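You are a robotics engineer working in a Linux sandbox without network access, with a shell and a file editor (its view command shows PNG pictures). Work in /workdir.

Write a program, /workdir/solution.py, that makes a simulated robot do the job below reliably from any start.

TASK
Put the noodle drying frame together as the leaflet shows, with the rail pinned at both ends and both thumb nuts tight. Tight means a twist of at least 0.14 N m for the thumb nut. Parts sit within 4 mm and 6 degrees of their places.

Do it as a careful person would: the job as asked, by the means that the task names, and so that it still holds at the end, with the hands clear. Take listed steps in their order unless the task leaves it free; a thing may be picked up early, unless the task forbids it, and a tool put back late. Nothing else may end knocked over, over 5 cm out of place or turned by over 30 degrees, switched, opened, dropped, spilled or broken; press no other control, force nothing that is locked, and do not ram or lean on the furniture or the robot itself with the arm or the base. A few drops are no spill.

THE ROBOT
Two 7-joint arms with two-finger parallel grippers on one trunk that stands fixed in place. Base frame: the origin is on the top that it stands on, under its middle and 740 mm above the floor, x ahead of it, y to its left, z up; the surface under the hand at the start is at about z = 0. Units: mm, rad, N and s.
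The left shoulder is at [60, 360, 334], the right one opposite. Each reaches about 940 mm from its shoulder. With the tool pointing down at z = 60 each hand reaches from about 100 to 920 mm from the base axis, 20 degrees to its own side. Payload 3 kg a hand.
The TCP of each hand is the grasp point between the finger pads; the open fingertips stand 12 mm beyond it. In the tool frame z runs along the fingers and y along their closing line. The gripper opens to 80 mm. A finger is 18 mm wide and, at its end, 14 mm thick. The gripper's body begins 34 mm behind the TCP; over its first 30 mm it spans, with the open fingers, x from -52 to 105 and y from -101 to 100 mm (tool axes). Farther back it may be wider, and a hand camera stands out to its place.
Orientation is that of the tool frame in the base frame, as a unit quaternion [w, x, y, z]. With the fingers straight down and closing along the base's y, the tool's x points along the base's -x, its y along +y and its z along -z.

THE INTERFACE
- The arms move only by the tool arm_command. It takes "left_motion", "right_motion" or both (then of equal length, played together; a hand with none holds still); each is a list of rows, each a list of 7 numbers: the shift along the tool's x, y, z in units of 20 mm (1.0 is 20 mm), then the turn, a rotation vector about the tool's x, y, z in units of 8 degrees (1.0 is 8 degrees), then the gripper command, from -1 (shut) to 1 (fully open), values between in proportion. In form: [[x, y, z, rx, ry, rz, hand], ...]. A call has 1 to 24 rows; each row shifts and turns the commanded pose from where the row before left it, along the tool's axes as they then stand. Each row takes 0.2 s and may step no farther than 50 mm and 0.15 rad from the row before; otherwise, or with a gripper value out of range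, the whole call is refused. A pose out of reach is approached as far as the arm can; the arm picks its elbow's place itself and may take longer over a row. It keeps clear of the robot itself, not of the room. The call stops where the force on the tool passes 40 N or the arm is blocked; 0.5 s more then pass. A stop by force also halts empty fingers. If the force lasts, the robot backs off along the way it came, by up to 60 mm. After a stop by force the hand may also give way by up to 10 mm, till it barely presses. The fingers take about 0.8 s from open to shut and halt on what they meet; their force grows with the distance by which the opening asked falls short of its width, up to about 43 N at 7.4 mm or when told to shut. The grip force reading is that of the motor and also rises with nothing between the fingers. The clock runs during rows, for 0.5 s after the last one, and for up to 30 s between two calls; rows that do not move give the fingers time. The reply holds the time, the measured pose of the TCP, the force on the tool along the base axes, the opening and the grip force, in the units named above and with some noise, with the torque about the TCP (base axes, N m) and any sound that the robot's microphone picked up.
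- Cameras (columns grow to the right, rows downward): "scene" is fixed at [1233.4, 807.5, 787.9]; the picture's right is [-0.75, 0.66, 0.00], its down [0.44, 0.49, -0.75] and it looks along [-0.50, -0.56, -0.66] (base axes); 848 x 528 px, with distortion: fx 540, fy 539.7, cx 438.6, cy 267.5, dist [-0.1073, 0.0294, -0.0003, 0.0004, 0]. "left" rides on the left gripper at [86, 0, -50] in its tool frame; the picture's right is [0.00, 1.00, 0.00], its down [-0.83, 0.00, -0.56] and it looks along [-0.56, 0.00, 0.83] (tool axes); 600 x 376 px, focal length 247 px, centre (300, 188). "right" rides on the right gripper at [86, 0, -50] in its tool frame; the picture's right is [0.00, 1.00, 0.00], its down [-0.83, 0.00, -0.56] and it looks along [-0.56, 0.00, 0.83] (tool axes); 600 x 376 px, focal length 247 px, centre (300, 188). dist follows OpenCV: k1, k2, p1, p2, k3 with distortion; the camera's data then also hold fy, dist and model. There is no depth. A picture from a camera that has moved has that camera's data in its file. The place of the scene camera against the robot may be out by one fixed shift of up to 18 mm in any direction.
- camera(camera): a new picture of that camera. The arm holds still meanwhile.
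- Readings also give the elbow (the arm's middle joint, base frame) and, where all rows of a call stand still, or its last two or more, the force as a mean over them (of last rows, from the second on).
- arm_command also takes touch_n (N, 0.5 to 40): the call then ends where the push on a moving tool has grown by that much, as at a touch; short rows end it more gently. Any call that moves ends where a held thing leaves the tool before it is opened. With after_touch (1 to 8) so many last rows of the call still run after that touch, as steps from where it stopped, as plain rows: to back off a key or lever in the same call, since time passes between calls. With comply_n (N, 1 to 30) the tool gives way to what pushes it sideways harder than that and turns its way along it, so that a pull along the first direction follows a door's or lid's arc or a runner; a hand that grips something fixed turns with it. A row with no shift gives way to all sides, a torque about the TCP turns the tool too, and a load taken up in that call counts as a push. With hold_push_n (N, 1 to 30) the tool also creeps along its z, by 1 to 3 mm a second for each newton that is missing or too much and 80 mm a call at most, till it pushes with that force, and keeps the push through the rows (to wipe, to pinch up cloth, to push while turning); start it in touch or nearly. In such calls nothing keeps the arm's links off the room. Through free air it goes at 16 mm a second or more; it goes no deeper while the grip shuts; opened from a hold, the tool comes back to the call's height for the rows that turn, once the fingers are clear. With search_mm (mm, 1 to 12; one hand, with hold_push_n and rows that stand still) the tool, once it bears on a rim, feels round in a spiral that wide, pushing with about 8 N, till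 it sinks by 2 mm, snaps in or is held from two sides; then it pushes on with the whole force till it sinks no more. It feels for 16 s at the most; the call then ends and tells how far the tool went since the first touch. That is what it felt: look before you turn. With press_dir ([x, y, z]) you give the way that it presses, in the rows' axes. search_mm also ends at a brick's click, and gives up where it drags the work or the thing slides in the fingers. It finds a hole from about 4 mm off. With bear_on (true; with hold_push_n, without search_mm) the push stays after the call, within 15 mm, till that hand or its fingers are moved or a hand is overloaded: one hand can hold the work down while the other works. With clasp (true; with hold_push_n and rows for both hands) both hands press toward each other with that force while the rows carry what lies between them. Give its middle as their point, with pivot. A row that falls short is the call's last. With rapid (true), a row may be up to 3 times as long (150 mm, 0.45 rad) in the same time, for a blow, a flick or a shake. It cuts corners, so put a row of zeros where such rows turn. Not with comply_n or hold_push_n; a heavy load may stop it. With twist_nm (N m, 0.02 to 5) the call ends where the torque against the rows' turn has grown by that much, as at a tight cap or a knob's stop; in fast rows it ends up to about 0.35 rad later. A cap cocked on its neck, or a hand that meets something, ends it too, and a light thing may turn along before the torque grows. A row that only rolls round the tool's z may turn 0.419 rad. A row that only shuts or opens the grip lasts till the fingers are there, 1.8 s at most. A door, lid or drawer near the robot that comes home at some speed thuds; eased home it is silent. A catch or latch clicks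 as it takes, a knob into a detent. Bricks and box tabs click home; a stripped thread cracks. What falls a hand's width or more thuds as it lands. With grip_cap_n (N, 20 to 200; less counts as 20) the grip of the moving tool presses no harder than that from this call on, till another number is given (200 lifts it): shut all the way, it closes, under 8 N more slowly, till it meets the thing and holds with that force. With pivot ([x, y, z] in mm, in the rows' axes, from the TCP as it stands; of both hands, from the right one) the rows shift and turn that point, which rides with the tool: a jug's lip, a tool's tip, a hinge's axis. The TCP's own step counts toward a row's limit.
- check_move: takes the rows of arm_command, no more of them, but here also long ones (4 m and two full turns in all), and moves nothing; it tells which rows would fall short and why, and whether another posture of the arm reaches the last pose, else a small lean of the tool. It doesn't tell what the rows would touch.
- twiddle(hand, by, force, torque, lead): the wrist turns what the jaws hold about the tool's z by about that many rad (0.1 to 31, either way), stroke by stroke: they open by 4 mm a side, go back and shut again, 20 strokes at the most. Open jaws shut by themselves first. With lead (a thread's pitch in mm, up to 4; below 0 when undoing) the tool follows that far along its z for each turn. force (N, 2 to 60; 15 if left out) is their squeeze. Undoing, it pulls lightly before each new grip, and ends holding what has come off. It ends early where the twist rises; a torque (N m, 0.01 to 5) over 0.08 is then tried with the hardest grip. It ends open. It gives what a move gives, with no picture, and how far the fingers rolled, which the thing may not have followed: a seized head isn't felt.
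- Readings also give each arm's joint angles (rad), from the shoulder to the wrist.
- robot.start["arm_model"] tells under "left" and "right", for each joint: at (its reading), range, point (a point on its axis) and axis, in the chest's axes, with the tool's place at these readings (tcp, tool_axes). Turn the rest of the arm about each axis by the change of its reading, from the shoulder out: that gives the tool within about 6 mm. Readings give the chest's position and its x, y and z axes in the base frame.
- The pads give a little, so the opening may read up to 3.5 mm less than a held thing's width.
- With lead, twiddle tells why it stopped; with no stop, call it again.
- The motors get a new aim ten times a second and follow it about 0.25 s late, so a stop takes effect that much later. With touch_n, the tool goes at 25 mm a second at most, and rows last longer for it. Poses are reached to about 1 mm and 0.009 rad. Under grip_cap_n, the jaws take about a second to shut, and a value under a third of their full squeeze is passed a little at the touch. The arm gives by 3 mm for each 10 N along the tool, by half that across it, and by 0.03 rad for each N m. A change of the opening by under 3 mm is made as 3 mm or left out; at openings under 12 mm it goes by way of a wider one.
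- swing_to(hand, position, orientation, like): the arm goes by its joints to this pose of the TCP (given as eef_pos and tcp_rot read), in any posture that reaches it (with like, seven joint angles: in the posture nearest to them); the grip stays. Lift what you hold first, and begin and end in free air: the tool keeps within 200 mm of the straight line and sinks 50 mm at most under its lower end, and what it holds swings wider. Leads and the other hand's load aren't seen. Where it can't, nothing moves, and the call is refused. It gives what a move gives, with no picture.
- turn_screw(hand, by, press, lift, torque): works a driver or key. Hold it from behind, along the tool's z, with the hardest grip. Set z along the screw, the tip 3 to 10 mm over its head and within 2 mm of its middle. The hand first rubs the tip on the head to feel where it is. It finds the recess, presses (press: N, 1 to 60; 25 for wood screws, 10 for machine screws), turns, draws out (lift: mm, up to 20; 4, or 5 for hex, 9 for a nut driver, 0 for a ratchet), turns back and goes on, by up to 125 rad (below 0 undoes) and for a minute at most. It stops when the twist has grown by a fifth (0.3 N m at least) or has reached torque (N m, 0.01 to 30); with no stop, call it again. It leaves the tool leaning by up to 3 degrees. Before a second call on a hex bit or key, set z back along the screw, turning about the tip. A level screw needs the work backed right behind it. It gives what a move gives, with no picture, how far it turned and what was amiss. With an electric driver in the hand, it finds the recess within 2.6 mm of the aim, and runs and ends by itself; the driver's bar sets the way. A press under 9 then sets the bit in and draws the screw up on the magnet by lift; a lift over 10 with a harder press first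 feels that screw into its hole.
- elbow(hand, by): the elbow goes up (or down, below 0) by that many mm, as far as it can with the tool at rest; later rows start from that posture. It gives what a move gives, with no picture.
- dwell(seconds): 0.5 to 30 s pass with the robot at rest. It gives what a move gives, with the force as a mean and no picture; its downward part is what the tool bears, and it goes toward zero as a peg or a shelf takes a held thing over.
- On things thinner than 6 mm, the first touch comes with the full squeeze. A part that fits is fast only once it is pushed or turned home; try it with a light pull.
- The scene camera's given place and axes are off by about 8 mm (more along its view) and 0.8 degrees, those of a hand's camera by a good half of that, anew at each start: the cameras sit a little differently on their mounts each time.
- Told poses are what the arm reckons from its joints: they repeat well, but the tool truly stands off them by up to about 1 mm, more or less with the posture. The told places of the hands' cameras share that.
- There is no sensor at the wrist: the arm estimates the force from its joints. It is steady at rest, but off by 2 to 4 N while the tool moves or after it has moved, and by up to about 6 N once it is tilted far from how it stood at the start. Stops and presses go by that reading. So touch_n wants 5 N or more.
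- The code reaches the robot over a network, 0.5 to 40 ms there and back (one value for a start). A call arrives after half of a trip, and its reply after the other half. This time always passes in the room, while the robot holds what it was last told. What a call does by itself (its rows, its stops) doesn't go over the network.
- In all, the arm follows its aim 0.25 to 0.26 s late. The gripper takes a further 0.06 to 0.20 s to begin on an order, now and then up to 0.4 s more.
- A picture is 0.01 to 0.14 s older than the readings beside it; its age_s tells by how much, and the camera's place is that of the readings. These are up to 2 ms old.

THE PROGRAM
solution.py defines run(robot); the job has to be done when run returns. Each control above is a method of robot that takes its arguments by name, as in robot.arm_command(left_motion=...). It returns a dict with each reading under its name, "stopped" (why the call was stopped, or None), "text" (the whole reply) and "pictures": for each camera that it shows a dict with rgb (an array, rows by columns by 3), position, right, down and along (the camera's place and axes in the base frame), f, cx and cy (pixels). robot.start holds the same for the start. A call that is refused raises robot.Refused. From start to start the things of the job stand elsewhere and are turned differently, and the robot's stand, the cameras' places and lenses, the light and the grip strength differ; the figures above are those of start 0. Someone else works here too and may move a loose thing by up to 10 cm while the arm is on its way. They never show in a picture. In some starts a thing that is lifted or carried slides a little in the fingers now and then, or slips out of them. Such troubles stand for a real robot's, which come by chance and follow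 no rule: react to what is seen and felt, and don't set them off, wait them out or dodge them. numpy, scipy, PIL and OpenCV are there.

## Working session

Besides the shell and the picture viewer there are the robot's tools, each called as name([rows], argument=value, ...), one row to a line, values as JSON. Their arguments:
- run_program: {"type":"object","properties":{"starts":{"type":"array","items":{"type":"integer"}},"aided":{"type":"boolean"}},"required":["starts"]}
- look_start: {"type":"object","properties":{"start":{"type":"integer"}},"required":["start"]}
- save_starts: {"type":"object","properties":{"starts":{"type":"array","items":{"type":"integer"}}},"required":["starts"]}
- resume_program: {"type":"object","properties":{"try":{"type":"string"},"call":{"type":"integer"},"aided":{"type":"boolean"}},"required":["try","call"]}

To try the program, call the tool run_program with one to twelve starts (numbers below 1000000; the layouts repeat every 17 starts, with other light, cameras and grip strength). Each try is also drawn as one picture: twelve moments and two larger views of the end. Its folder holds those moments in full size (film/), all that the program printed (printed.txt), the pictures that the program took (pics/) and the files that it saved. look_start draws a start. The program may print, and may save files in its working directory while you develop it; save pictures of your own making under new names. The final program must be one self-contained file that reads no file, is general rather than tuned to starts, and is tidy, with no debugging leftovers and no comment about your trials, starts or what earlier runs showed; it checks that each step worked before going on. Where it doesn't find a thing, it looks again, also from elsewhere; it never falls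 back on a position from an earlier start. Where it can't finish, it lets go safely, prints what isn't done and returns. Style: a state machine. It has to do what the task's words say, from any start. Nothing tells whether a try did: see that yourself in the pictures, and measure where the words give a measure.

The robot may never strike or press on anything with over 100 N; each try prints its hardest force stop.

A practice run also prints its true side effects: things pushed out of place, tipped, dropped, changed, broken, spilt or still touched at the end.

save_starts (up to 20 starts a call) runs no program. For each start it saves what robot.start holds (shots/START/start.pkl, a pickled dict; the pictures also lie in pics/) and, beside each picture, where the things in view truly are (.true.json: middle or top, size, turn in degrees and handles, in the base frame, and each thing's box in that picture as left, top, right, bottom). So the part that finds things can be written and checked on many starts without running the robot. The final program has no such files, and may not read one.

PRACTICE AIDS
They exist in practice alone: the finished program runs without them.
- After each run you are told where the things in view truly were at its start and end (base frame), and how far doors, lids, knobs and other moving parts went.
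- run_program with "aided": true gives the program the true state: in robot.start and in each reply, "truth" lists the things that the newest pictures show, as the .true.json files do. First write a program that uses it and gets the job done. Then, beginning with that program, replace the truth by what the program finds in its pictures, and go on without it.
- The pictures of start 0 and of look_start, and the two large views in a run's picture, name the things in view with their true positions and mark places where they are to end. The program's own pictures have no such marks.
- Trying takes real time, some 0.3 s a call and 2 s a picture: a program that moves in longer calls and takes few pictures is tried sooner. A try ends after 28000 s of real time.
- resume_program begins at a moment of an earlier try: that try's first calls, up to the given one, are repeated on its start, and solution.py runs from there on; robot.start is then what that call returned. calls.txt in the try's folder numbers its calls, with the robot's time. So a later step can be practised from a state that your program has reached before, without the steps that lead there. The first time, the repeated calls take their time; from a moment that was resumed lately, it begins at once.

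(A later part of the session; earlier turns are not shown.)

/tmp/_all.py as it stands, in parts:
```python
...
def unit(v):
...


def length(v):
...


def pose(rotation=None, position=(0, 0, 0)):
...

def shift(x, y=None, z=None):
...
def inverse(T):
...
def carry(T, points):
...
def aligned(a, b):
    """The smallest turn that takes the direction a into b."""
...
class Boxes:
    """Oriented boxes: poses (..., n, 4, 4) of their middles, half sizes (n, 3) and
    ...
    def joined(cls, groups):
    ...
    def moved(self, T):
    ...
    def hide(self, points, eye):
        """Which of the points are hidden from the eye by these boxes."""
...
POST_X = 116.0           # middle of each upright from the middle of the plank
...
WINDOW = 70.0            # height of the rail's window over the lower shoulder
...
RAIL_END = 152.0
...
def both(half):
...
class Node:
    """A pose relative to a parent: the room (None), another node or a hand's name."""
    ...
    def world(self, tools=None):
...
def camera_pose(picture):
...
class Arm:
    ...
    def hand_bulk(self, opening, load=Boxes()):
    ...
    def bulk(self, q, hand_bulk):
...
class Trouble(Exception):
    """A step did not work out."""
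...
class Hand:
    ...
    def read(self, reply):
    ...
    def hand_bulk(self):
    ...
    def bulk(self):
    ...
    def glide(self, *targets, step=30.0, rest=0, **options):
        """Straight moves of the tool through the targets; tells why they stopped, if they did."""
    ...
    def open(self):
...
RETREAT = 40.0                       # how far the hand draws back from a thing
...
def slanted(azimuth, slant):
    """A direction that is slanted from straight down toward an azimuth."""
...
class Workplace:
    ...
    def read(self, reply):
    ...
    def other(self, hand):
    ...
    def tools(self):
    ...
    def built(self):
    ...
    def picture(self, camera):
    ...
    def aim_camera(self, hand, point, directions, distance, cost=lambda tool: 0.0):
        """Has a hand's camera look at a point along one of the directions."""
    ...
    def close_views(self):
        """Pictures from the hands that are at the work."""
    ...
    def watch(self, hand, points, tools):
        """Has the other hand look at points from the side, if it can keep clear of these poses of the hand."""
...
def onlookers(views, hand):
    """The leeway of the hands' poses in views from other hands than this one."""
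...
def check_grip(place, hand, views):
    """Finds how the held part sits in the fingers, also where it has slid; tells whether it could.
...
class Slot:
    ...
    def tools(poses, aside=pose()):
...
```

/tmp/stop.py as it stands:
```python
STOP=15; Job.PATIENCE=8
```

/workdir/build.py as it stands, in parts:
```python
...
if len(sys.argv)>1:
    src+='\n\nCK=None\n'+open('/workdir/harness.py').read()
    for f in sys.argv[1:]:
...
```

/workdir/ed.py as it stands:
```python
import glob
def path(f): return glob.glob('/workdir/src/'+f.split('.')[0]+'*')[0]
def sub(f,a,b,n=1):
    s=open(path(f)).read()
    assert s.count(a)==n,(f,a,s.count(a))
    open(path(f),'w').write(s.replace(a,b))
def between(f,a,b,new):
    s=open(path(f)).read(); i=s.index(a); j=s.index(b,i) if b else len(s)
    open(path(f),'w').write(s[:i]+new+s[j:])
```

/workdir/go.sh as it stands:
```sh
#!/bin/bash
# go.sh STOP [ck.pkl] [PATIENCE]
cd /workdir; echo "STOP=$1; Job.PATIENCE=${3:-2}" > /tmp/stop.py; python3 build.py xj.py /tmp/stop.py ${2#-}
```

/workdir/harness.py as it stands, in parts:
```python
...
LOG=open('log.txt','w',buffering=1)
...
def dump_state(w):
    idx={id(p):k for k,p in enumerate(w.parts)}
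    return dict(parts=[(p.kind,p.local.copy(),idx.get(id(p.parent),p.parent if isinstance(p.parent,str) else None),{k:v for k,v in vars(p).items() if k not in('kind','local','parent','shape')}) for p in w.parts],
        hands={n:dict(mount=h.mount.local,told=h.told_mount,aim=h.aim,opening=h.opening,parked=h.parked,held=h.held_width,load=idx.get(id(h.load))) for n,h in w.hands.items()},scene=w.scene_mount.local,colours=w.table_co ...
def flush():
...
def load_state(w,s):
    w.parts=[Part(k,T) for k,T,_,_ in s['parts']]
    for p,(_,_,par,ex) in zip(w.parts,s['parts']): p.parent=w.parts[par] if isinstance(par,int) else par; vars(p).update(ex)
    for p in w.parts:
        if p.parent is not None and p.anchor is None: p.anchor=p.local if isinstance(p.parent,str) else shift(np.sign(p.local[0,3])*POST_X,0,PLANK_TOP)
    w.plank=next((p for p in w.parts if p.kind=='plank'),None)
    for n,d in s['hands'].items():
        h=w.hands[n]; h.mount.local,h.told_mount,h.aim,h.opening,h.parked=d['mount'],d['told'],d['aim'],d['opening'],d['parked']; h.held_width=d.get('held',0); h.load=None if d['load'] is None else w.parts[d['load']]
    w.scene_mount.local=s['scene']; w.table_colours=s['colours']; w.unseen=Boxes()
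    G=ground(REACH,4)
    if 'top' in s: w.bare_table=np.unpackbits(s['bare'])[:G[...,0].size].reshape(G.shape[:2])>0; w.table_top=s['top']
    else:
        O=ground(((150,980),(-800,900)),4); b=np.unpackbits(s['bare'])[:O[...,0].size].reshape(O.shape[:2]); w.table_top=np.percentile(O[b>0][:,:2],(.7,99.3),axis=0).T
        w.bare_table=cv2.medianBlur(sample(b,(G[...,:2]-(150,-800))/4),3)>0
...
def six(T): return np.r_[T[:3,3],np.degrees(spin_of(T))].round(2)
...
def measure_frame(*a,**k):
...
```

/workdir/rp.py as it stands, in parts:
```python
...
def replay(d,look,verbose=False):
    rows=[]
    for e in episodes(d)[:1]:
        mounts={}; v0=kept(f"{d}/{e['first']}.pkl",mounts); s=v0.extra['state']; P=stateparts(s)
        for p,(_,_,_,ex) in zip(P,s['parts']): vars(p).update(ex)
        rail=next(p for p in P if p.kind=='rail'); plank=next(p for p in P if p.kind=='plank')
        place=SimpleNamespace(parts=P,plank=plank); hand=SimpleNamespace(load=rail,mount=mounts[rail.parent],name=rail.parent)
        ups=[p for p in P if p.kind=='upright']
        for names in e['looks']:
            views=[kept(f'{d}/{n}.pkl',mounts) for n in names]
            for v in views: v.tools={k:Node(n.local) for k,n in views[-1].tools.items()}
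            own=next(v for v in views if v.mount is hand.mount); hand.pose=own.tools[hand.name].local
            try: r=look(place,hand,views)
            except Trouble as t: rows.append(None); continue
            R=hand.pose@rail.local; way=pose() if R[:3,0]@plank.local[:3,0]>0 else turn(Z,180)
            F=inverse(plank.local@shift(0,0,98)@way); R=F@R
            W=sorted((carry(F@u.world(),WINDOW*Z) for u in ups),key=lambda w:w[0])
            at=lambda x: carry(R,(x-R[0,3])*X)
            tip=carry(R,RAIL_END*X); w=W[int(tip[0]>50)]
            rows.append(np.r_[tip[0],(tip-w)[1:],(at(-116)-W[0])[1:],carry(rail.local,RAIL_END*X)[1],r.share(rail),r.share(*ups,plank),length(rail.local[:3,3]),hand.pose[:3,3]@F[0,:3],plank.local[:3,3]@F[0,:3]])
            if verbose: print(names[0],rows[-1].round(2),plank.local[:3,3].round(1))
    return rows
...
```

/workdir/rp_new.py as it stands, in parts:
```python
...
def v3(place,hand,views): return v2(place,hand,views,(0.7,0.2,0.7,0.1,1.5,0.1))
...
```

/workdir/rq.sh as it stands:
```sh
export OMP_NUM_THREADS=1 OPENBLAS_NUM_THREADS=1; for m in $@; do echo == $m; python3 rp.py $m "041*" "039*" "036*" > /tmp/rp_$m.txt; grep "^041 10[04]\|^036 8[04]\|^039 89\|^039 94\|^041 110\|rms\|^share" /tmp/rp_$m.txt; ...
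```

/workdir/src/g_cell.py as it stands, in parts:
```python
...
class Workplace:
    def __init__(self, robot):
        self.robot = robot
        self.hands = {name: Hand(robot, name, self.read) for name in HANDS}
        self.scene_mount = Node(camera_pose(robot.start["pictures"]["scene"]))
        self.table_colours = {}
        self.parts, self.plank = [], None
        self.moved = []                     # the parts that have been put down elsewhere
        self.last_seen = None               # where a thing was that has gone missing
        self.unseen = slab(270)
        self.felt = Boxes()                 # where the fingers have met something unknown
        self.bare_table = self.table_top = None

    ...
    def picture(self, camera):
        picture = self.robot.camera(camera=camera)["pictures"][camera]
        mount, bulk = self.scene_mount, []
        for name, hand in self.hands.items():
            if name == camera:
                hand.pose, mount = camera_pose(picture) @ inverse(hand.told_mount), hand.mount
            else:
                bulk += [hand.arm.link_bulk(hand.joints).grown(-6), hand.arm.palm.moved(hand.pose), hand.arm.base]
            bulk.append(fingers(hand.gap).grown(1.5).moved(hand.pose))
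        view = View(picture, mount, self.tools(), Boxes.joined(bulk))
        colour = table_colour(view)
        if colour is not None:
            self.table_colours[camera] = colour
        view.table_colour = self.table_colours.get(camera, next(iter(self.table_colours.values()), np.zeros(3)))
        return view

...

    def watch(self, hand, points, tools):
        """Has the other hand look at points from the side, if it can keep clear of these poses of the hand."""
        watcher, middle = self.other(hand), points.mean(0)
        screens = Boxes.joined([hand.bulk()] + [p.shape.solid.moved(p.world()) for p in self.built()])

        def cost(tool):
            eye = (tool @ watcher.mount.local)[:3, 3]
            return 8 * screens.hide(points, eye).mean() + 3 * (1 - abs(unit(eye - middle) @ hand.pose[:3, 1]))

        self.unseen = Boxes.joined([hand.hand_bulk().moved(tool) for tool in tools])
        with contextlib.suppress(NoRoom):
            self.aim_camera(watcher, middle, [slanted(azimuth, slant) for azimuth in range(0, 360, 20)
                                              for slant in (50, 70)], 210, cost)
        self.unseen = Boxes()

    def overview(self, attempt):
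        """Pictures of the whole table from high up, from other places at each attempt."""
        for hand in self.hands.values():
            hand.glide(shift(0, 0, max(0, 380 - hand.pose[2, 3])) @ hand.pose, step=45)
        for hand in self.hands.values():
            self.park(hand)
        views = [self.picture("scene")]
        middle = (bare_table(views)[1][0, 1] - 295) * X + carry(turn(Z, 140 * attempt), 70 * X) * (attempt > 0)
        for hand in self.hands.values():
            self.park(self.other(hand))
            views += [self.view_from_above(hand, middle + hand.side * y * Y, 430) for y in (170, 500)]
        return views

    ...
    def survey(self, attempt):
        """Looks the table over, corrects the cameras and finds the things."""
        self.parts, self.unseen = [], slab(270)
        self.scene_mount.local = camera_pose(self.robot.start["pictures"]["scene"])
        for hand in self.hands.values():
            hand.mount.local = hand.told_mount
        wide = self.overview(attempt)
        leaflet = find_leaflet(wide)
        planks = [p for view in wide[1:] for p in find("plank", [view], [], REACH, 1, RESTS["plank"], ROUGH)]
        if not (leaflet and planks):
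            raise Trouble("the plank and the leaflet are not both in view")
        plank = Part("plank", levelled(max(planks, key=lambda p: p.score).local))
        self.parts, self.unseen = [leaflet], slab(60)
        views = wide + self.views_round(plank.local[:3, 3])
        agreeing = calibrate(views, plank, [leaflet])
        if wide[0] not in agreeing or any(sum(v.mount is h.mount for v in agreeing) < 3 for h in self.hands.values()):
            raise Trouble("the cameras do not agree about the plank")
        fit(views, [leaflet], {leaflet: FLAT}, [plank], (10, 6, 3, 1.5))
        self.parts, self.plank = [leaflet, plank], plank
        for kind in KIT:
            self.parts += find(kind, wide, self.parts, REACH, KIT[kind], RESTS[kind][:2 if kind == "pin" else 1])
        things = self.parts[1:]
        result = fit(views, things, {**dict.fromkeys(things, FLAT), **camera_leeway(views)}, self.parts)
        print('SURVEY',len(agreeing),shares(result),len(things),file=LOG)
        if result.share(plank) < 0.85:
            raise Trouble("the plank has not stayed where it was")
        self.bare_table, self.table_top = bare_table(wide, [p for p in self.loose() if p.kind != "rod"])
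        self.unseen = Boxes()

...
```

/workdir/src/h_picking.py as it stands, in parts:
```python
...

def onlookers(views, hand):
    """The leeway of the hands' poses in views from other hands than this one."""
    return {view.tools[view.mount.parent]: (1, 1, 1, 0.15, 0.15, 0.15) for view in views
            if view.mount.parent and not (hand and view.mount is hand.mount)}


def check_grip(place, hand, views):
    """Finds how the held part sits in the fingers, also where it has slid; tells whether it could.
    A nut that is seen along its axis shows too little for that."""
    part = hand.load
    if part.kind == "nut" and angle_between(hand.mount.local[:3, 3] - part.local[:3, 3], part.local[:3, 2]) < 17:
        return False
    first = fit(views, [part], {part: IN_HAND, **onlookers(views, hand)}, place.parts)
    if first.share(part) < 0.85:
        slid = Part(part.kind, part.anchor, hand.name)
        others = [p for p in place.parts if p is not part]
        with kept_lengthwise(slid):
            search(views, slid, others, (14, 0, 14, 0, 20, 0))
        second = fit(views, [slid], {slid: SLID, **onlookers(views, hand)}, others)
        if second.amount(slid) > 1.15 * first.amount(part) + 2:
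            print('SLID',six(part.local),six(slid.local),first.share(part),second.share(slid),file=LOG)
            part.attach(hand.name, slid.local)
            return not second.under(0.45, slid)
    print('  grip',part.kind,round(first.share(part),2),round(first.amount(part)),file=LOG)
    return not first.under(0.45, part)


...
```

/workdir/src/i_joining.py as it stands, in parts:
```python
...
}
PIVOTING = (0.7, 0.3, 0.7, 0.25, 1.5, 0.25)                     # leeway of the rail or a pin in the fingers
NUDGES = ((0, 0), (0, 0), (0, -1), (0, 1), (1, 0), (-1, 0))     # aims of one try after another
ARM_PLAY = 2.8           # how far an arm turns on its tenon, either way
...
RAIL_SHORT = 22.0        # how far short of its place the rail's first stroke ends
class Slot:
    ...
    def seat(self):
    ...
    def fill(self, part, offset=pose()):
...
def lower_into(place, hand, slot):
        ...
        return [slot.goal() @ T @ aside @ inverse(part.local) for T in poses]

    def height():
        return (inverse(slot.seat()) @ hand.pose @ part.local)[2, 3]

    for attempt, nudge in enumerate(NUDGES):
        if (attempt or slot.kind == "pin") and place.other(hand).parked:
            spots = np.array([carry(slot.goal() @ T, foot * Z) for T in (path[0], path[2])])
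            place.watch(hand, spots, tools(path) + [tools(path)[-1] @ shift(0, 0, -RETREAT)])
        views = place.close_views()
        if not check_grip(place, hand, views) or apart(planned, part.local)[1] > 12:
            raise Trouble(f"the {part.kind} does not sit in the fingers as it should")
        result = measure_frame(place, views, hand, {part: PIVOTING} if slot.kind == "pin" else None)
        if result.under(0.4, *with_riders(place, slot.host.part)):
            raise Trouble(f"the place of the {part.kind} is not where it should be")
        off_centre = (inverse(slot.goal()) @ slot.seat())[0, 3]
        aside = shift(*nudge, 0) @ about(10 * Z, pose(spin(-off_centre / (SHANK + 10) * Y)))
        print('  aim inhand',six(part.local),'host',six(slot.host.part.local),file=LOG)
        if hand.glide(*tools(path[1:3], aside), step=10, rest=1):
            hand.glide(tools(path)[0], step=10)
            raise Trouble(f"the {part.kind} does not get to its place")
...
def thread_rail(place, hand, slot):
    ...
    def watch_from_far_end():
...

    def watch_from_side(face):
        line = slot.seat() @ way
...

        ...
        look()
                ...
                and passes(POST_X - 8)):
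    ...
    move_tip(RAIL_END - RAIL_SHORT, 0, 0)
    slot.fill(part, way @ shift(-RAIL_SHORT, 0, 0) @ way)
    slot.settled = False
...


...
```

```bash
cd /workdir && cat > e_.py <<'E'
from ed import *
sub('g_','''        self.scene_mount = Node(camera_pose(robot.start["pictures"]["scene"]))
        self.table_colours = {}
''','''        self.scene_camera, self.table_colours = None, {}
''')
sub('g_',"mount, bulk = self.scene_mount, []","mount, bulk = Node(self.scene_camera), []")
sub('g_','''        self.scene_mount.local = camera_pose(''','''        self.scene_camera = camera_pose(''')
sub('g_','''        self.unseen = Boxes()

    def still_there''','''        self.scene_camera, self.unseen = wide[0].mount.local, Boxes()

    def still_there''')
between('h_','def onlookers','def check_grip','''def onlookers(views, hand):
    """The leeway of the places that views are taken from, other than from this hand."""
    return {view.tools.get(view.mount.parent, view.mount): (1, 1, 1, *[0.15 if view.mount.parent else 0.08] * 3)
            for view in views if not (hand and view.mount is hand.mount)}


''')
s=open('harness.py').read().replace("scene=w.scene_mount.local","scene=w.scene_camera").replace("w.scene_mount.local=s['scene']","w.scene_camera=s['scene']"); open('harness.py','w').write(s)
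s=open('rp.py').read().replace("            own=next(","            views[-1].mount=Node(s['scene'])\n            own=next("); open('rp.py','w').write(s)
E
python3 e_.py; grep -n scene_mount src/* *.py | grep -v "^solution\|^e_"; cat >> rp_new.py <<'E'
def v5(place,hand,views):
    check_grip(place,hand,views); return measure_frame(place,views,hand,{hand.load:(0.7,0.2,0.7,0.1,1.5,0.1)})
def v6(place,hand,views): return v3(place,hand,views[:-1])
E
bash rq.sh v2 v3 v5 v6
```

```text
== v2
041 100 n44 lost 0 w1 early [0.7 0.6] late [1.5 1.3] w2 [] hand y -2.4 1.1 len 139.7 142.1 share [0.87 0.94]
041 104 n44 lost 0 w1 early [1.2 1. ] late [1.  0.8] w2 [[-0.4  0.1]] hand y -0.6 1.8 len 139.0 139.9 share [0.86 0.93]
041 110 n20 lost 0 w1 early [0.4 0.9] late [0.7 3.7] w2 [[0.4 0.1]] hand y -0.4 1.2 len 141.0 141.5 share [0.89 0.93]
039 89  n19 lost 0 w1 early [0.2 0.4] late [1.6 0.8] w2 [[-0.2  0.2]] hand y -0.3 1.1 len 139.0 140.0 share [0.89 0.93]
039 94  n12 lost 0 w1 early [0.5 0.1] late [0.3 1.1] w2 [[-0.5 -0.8]] hand y -0.1 1.1 len 134.3 134.9 share [0.87 0.95]
036 80  n28 lost 0 w1 early [0.5 0.5] late [1.  1.8] w2 [] hand y -0.7 0.8 len 139.7 142.3 share [0.89 0.94]
036 84  n17 lost 0 w1 early [0.4 0.8] late [0.5 1.7] w2 [[ 0.6 -1.4]] hand y 0.3 2.0 len 140.3 141.1 share [0.88 0.96]
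early rms [1.93 1.81] mean [-0.21 -0.08] max [11.9 11.3]
late rms [1.01 1.07] mean [-0.12  0.36] max [8.6 8. ]
w2 rms [1.33 1.44] mean [-0.4  -0.57] max [7.2 7.6]
share [0.88 0.94]
share ok 70 rms [2.06 1.96] over2.2 [('100', np.int64(2), 8.2, 2.2), ('76', np.int64(1), -12.0, -12.2), ('76', np.int64(2), -7.5, -9.0)]
share bad 100/2:2.2,1.0 100/2:3.9,0.2 100/2:5.9,0.4 100/2:6.9,2.9 104/1:-1.3,-1.7 104/1:-0.3,-2.6 86/2:0.4,-1.7 86/2:1.1,-0.6 89/2:-1.4,0.2 80/2:-1.3,-0.3 80/2:-3.2,1.3 80/2:-2.2,-0.9 80/2:-3.3,1.9 84/2:0.8,-1.3
== v3
041 100 n44 lost 0 w1 early [0.9 0.6] late [1.  1.4] w2 [] hand y -0.0 0.7 len 139.8 142.0 share [0.87 0.93]
041 104 n44 lost 0 w1 early [0.3 1.3] late [0.9 0.7] w2 [[-0.   0.8]] hand y -0.4 0.7 len 138.9 142.8 share [0.9  0.93]
041 110 n20 lost 0 w1 early [0.5 0.8] late [0.7 3.6] w2 [[ 0.1 -0.1]] hand y 0.2 0.7 len 140.9 141.5 share [0.89 0.93]
039 89  n19 lost 0 w1 early [0.2 0.4] late [1.3 0.7] w2 [[-0.1  0.2]] hand y -0.1 0.3 len 138.9 140.0 share [0.89 0.93]
039 94  n12 lost 0 w1 early [0.5 0.1] late [0.4 1.1] w2 [[-0.5 -0.9]] hand y -0.1 0.1 len 134.3 134.8 share [0.87 0.95]
036 80  n28 lost 0 w1 early [0.5 0.5] late [0.9 1.8] w2 [] hand y -0.8 -0.3 len 139.7 142.3 share [0.89 0.94]
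036 84  n17 lost 0 w1 early [0.4 0.8] late [0.6 1.8] w2 [[-0.1 -0.8]] hand y 0.6 1.2 len 140.3 141.0 share [0.88 0.95]
early rms [0.53 0.49] mean [0.1  0.27] max [1.1 1.3]
late rms [0.63 1.01] mean [0.02 0.51] max [1.8 3.6]
w2 rms [0.42 0.52] mean [-0.17 -0.22] max [0.9 0.9]
share [0.89 0.94]
share ok 70 rms [1.42 0.79] over2.2 [('100', np.int64(2), 10.0, 2.8), ('104', np.int64(1), -1.7, -2.3)]
share bad 100/2:2.3,1.1 100/2:6.2,1.0 100/2:8.3,1.1 100/2:9.3,3.7 104/1:-2.1,-1.9 104/1:-1.4,-2.9 86/2:0.4,-1.7 86/2:1.1,-0.4 89/2:-1.7,0.5 80/2:-1.5,-0.4 80/2:-4.3,1.6 80/2:-3.0,-0.6 80/2:-4.1,2.2
== v5
041 100 n44 lost 0 w1 early [0.9 0.4] late [1.  1.4] w2 [] hand y -0.0 0.7 len 140.2 142.2 share [0.87 0.94]
041 104 n44 lost 0 w1 early [0.4 1.3] late [0.9 0.8] w2 [[-0.7  0.1]] hand y -0.8 1.3 len 137.7 144.3 share [0.85 0.93]
041 110 n20 lost 0 w1 early [0.6 0.9] late [0.6 3.7] w2 [[0.2 0.2]] hand y 0.2 0.7 len 141.0 141.5 share [0.89 0.93]
039 89  n19 lost 0 w1 early [0.2 0.4] late [1.3 0.8] w2 [[-0.1  0.1]] hand y -0.1 0.3 len 138.9 140.0 share [0.89 0.93]
039 94  n12 lost 0 w1 early [0.5 0.3] late [0.6 0.9] w2 [[-0.6 -1. ]] hand y -0.3 0.1 len 134.4 135.9 share [0.87 0.95]
036 80  n28 lost 0 w1 early [0.4 0.5] late [0.9 1.8] w2 [] hand y -0.8 -0.2 len 139.6 142.3 share [0.9  0.94]
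036 84  n17 lost 0 w1 early [0.4 0.8] late [0.5 1.7] w2 [] hand y 0.1 0.9 len 138.1 141.0 share [0.88 0.95]
early rms [0.51 0.49] mean [0.09 0.24] max [1.1 1.3]
late rms [0.63 1.02] mean [0.01 0.56] max [1.7 3.7]
w2 rms [0.44 0.49] mean [-0.17 -0.15] max [0.8 1. ]
share [0.88 0.94]
share ok 69 rms [1.44 0.75] over2.2 [('100', np.int64(2), 10.0, 2.8), ('80', np.int64(2), -2.6, 1.7)]
share bad 100/2:2.4,1.2 100/2:6.1,0.9 100/2:8.2,1.1 100/2:9.1,3.6 104/1:-1.8,-2.1 104/1:-2.2,-1.3 104/1:-0.7,-2.7 86/2:0.4,-1.7 86/2:1.2,-0.3 89/2:-1.6,0.4 80/2:-1.5,-0.4 80/2:-5.1,1.9 80/2:-3.7,-0.1 80/2:-4.9,2.7 84/2:1.1,-0.9
== v6
041 100 n44 lost 0 w1 early [1.  0.7] late [1.  1.5] w2 [] hand y -0.1 0.7 len 139.9 142.1 share [0.85 0.93]
041 104 n44 lost 0 w1 early [0.3 0.6] late [1.  0.7] w2 [[-0.2  0.2]] hand y -0.4 -0.0 len 138.8 140.3 share [0.87 0.96]
041 110 n20 lost 0 w1 early [0.6 0.9] late [0.6 3.7] w2 [[0.2 0. ]] hand y 0.3 0.7 len 140.9 141.5 share [0.87 0.93]
039 89  n19 lost 0 w1 early [0.1 0.3] late [1.3 0.7] w2 [[0.3 0. ]] hand y -0.1 0.4 len 138.8 139.8 share [0.83 0.94]
039 94  n12 lost 0 w1 early [0.5 0.4] late [0.2 0.8] w2 [[-0.9 -1.2]] hand y -0.4 0.1 len 134.4 134.8 share [0.83 0.95]
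036 80  n28 lost 0 w1 early [0.5 1.1] late [1.  1.7] w2 [] hand y -1.0 -0.5 len 139.6 142.3 share [0.86 0.94]
036 84  n17 lost 0 w1 early [0.5 0.7] late [0.6 1.8] w2 [[-0.8 -0.5]] hand y 0.6 1.3 len 140.3 141.1 share [0.85 0.95]
early rms [1.   1.93] mean [0.2  0.08] max [ 6.8 13.1]
late rms [0.75 1.3 ] mean [0.1  0.48] max [ 5.1 10.8]
w2 rms [1.4  1.45] mean [-0.01  0.02] max [7.  7.2]
share [0.83 0.94]
share ok 67 rms [1.75 1.35] over2.2 [('100', np.int64(2), 10.1, 2.8), ('102', np.int64(1), 0.6, 3.7), ('108', np.int64(2), 6.9, 7.5), ('80', np.int64(2), -2.6, 1.7)]
share bad 100/2:2.3,1.1 100/2:6.2,1.0 100/2:8.3,1.1 100/2:9.3,3.7 104/1:-2.4,-3.6 104/1:-3.1,-2.7 104/1:-2.1,-3.5 104/1:-2.3,-0.4 86/2:0.9,-1.5 86/2:1.2,-0.4 89/2:-2.1,0.7 80/2:-2.4,-1.4 80/2:-4.3,1.7 80/2:-3.0,-0.5 80/2:-4.1,2.2 84/2:0.6,-1.4
```

```bash
cd /workdir && cat > e_.py <<'E'
from ed import *
sub('i_','''PIVOTING = (0.7, 0.3, 0.7, 0.25, 1.5, 0.25)                     # leeway of the rail or a pin in the fingers
''','''PIN_IN_HAND = (0.7, 0.3, 0.7, 0.25, 1.5, 0.25)                  # both pivot easily between the pads
RAIL_IN_HAND = (0.7, 0.2, 0.7, 0.1, 1.5, 0.1)
''')
sub('i_',"{part: PIVOTING} if slot.kind","{part: PIN_IN_HAND} if slot.kind")
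sub('i_','''            place.watch(hand, spots, tools(path) + [tools(path)[-1] @ shift(0, 0, -RETREAT)])
''','''            place.watch(hand, spots, tools(path) + [tools(path)[-1] @ shift(0, 0, -RETREAT)], hand.pose[:3, 1])
''')
between('g_','    def watch(self','    def overview','''    def watch(self, hand, points, tools, along, slants=(50, 70), distance=210):
        """Has the other hand look at points, as nearly along a line as it can
        while it keeps clear of these poses of the hand."""
        watcher, middle = self.other(hand), points.mean(0)
        screens = Boxes.joined([hand.bulk()] + [p.shape.solid.moved(p.world()) for p in self.built()])

        def cost(tool):
            eye = (tool @ watcher.mount.local)[:3, 3]
            return 8 * screens.hide(points, eye).mean() + 3 * (1 - abs(unit(eye - middle) @ along))

        self.unseen = Boxes.joined([hand.hand_bulk().moved(tool) for tool in tools])
        with contextlib.suppress(NoRoom):
            self.aim_camera(watcher, middle, [slanted(azimuth, slant) for azimuth in range(0, 360, 20)
                                              for slant in slants], distance, cost)
        self.unseen = Boxes()

''')
between('i_','    def watch_from_side(face)','    slot.fill(part, way @ shift(-RAIL_SHORT','''    def view_across(face):
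        """A picture of the tip from where the watcher sees across the rail and across its last line of sight."""
        line = slot.seat() @ way
        points = carry(line, [(face - 6, y, z) for y in both(10) for z in both(10)])
        sight = points.mean(0) - (watcher.pose @ watcher.mount.local)[:3, 3]
        place.watch(hand, points, [shift(x * line[:3, 0]) @ hand.aim for x in (-30, 0, 30)],
                    unit(np.cross(line[:3, 0], sight)), (15, 40, 65), 250)
        print('  across',(inverse(line)[:3,:3]@unit(sight)).round(2),(inverse(line)[:3,:3]@unit(points.mean(0)-(watcher.pose@watcher.mount.local)[:3,3])).round(2),file=LOG)
        return place.picture(watcher.name)

    def window(face):
        """Where the middle of a window stands across the rail's place."""
        middles = [carry(inverse(slot.seat() @ way) @ p.world(), WINDOW * Z) for p in place.built()]
        return min(middles, key=lambda middle: abs(middle[0] - face))[1:]

    def rail_at(tool, x=None):
        """The point of the rail's axis that is so far along its place, else its tip."""
        rail = inverse(slot.seat() @ way) @ tool @ part.local
        return carry(rail, (RAIL_END if x is None else x - rail[0, 3]) * X)

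    def look(face=None):
        views = place.close_views() + [place.picture("scene")] + ([view_across(face)] if face else [])
        check_grip(place, hand, views)
        measure_frame(place, views, hand, {part: RAIL_IN_HAND})
        print('  look tip',rail_at(hand.pose),'lag',(rail_at(hand.pose)-rail_at(hand.aim))[1:],'w1',rail_at(hand.pose,-POST_X)[1:],'win',window(rail_at(hand.pose)[0]),'inhand',six(part.local),'plank',six(place.plank.local),file=LOG)

    def move_tip(*tip):
        """Once the rail is well through the first window, it is steered about that."""
        bearing = np.r_[-POST_X, np.clip(rail_at(hand.pose, -POST_X)[1:] / 2, -1, 1)]
        rail = shift(tip) @ aligned(X, tip - bearing if tip[0] > 0 else X) @ shift(-RAIL_END, 0, 0)
        return hand.glide(slot.seat() @ way @ rail @ inverse(part.local), step=8, rest=1)

    def slides_to(*tip):
        """Moves the tip on; tells whether it got there, or took the frame along."""
        stopped = move_tip(*tip)
        look()
        return not stopped and rail_at(hand.pose)[0] > tip[0] - 4

    def lined_up(face, nudge, from_two_sides):
        """Brings the tip up to a window till it arrives in front of it; tells where it is to be aimed."""
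        aim = window(face) + nudge
        for _ in range(4):
            move_tip(face - 20, *aim)
            move_tip(face - 6, *aim)
            look(face if from_two_sides else None)
            miss = rail_at(hand.pose)[1:] - window(face) - nudge
            aim = rail_at(hand.aim)[1:] - miss
            if length(miss) < 0.9:
                break
        return aim

    def passes(face):
        for attempt, nudge in enumerate(NUDGES):
            aim = lined_up(face, 1.5 * np.array(nudge), attempt > 0)
            if slides_to(face + 11, *aim) and slides_to(face + RAIL_SHORT, *aim):
                if attempt and face < 0:
                    watch_from_far_end()
                return True
        return False

    watch_from_far_end()
    try:
        look()
        if not (passes(-POST_X - 8) and all(slides_to(x, 0, 0) or slides_to(x + 5, 0, 0) for x in (-45, 15, 70))
                and passes(POST_X - 8)):
            raise Trouble("the rail does not go through the windows")
    except Trouble:
        move_tip(-POST_X - 45, 0, 0)
        raise
''')
E
python3 e_.py; sed -n '/^def thread_rail/,/^# ---/p' src/i_joining.py; cat build.py
```

```text
def thread_rail(place, hand, slot):
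    """Slides the held rail through both windows while the other hand watches."""
    part, watcher = hand.load, place.other(hand)
    way = END_FOR_END[bring(place, hand, paths_to(slot))]

    def watch_from_far_end():
        line = slot.seat() @ way
        place.unseen = part.shape.hull.moved(line)
        place.aim_camera(watcher, line[:3, 3], [slanted(heading(-line[:3, 0]) + aside, slant)
                                                for aside in (-55, -35, 35, 55) for slant in (75, 60)], 300)
        place.unseen = Boxes()

    def view_across(face):
        """A picture of the tip from where the watcher sees across the rail and across its last line of sight."""
        line = slot.seat() @ way
        points = carry(line, [(face - 6, y, z) for y in both(10) for z in both(10)])
        sight = points.mean(0) - (watcher.pose @ watcher.mount.local)[:3, 3]
        place.watch(hand, points, [shift(x * line[:3, 0]) @ hand.aim for x in (-30, 0, 30)],
                    unit(np.cross(line[:3, 0], sight)), (15, 40, 65), 250)
        print('  across',(inverse(line)[:3,:3]@unit(sight)).round(2),(inverse(line)[:3,:3]@unit(points.mean(0)-(watcher.pose@watcher.mount.local)[:3,3])).round(2),file=LOG)
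        return place.picture(watcher.name)

    def window(face):
        """Where the middle of a window stands across the rail's place."""
        middles = [carry(inverse(slot.seat() @ way) @ p.world(), WINDOW * Z) for p in place.built()]
        return min(middles, key=lambda middle: abs(middle[0] - face))[1:]

    def rail_at(tool, x=None):
        """The point of the rail's axis that is so far along its place, else its tip."""
        rail = inverse(slot.seat() @ way) @ tool @ part.local
        return carry(rail, (RAIL_END if x is None else x - rail[0, 3]) * X)

    def look(face=None):
        views = place.close_views() + [place.picture("scene")] + ([view_across(face)] if face else [])
        check_grip(place, hand, views)
        measure_frame(place, views, hand, {part: RAIL_IN_HAND})
        print('  look tip',rail_at(hand.pose),'lag',(rail_at(hand.pose)-rail_at(hand.aim))[1:],'w1',rail_at(hand.pose,-POST_X)[1:],'win',window(rail_at(hand.pose)[0]),'inhand',six(part.local),'plank',six(place.plank.local),file=LOG)

    def move_tip(*tip):
        """Once the rail is well through the first window, it is steered about that."""
        bearing = np.r_[-POST_X, np.clip(rail_at(hand.pose, -POST_X)[1:] / 2, -1, 1)]
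        rail = shift(tip) @ aligned(X, tip - bearing if tip[0] > 0 else X) @ shift(-RAIL_END, 0, 0)
        return hand.glide(slot.seat() @ way @ rail @ inverse(part.local), step=8, rest=1)

    def slides_to(*tip):
        """Moves the tip on; tells whether it got there, or took the frame along."""
        stopped = move_tip(*tip)
        look()
        return not stopped and rail_at(hand.pose)[0] > tip[0] - 4

    def lined_up(face, nudge, from_two_sides):
        """Brings the tip up to a window till it arrives in front of it; tells where it is to be aimed."""
        aim = window(face) + nudge
        for _ in range(4):
            move_tip(face - 20, *aim)
            move_tip(face - 6, *aim)
            look(face if from_two_sides else None)
            miss = rail_at(hand.pose)[1:] - window(face) - nudge
            aim = rail_at(hand.aim)[1:] - miss
            if length(miss) < 0.9:
                break
        return aim

    def passes(face):
        for attempt, nudge in enumerate(NUDGES):
            aim = lined_up(face, 1.5 * np.array(nudge), attempt > 0)
            if slides_to(face + 11, *aim) and slides_to(face + RAIL_SHORT, *aim):
                if attempt and face < 0:
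                    watch_from_far_end()
                return True
        return False

    watch_from_far_end()
    try:
        look()
        if not (passes(-POST_X - 8) and all(slides_to(x, 0, 0) or slides_to(x + 5, 0, 0) for x in (-45, 15, 70))
                and passes(POST_X - 8)):
            raise Trouble("the rail does not go through the windows")
    except Trouble:
        move_tip(-POST_X - 45, 0, 0)
        raise
    slot.fill(part, way @ shift(-RAIL_SHORT, 0, 0) @ way)
    slot.settled = False
    let_go(hand, 14)


# ----------------------------------------------------------------------------
"""build.py                       -> final solution.py
   build.py exp.py [ck_x.pkl]     -> solution.py = sources + dev harness + experiment files (+ embedded checkpoint)"""
import glob,sys,base64,zlib,pickle
src='\n\n'.join(open(f).read().rstrip('\n')+'\n' for f in sorted(glob.glob('/workdir/src/*.py')))
if len(sys.argv)>1:
    src+='\n\nCK=None\n'+open('/workdir/harness.py').read()
    for f in sys.argv[1:]:
        if f.endswith('.pkl'):
            src+='\nCK=%r\n'%base64.b64encode(zlib.compress(open(f,'rb').read())); print('resume at call',pickle.load(open(f,'rb'))['call'])
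        else: src+='\n\n'+open(f).read()
if len(sys.argv)==1: src=''.join(l for l in src.splitlines(True) if 'file=LOG' not in l)
compile(src,'solution.py','exec')
open('/workdir/solution.py','w').write(src); print(len(src.splitlines()),'lines')
```

```bash
cd /workdir && cat > e_.py <<'E'
from ed import *
sub('i_','''        middles = [carry(inverse(slot.seat() @ way) @ p.world(), WINDOW * Z) for p in place.built()]
''','''        middles = [carry(inverse(slot.seat() @ way) @ p.world(), WINDOW * Z)
                   for p in place.built() if p.kind == "upright"]
''')
sub('i_',"def passes(face):","def passes(face, end):")
sub('i_',"slides_to(face + RAIL_SHORT, *aim)","slides_to(end, *aim)")
sub('i_','''        if not (passes(-POST_X - 8) and all(slides_to(x, 0, 0) or slides_to(x + 5, 0, 0) for x in (-45, 15, 70))
                and passes(POST_X - 8)):''','''        if not (passes(-POST_X - 8, -100) and all(slides_to(x, 0, 0) or slides_to(x + 5, 0, 0) for x in (-50, 0, 50))
                and passes(POST_X - 8, RAIL_END - RAIL_SHORT)):''')
E
python3 e_.py; ./go.sh 3 - 8; sed -i 's/np.array(nudge), attempt > 0)/np.array(nudge), True)/; s/if attempt and face < 0:/if face < 0:/' solution.py; grep -c "nudge), True\|if face < 0" solution.py
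```

```text
2834 lines
2
```

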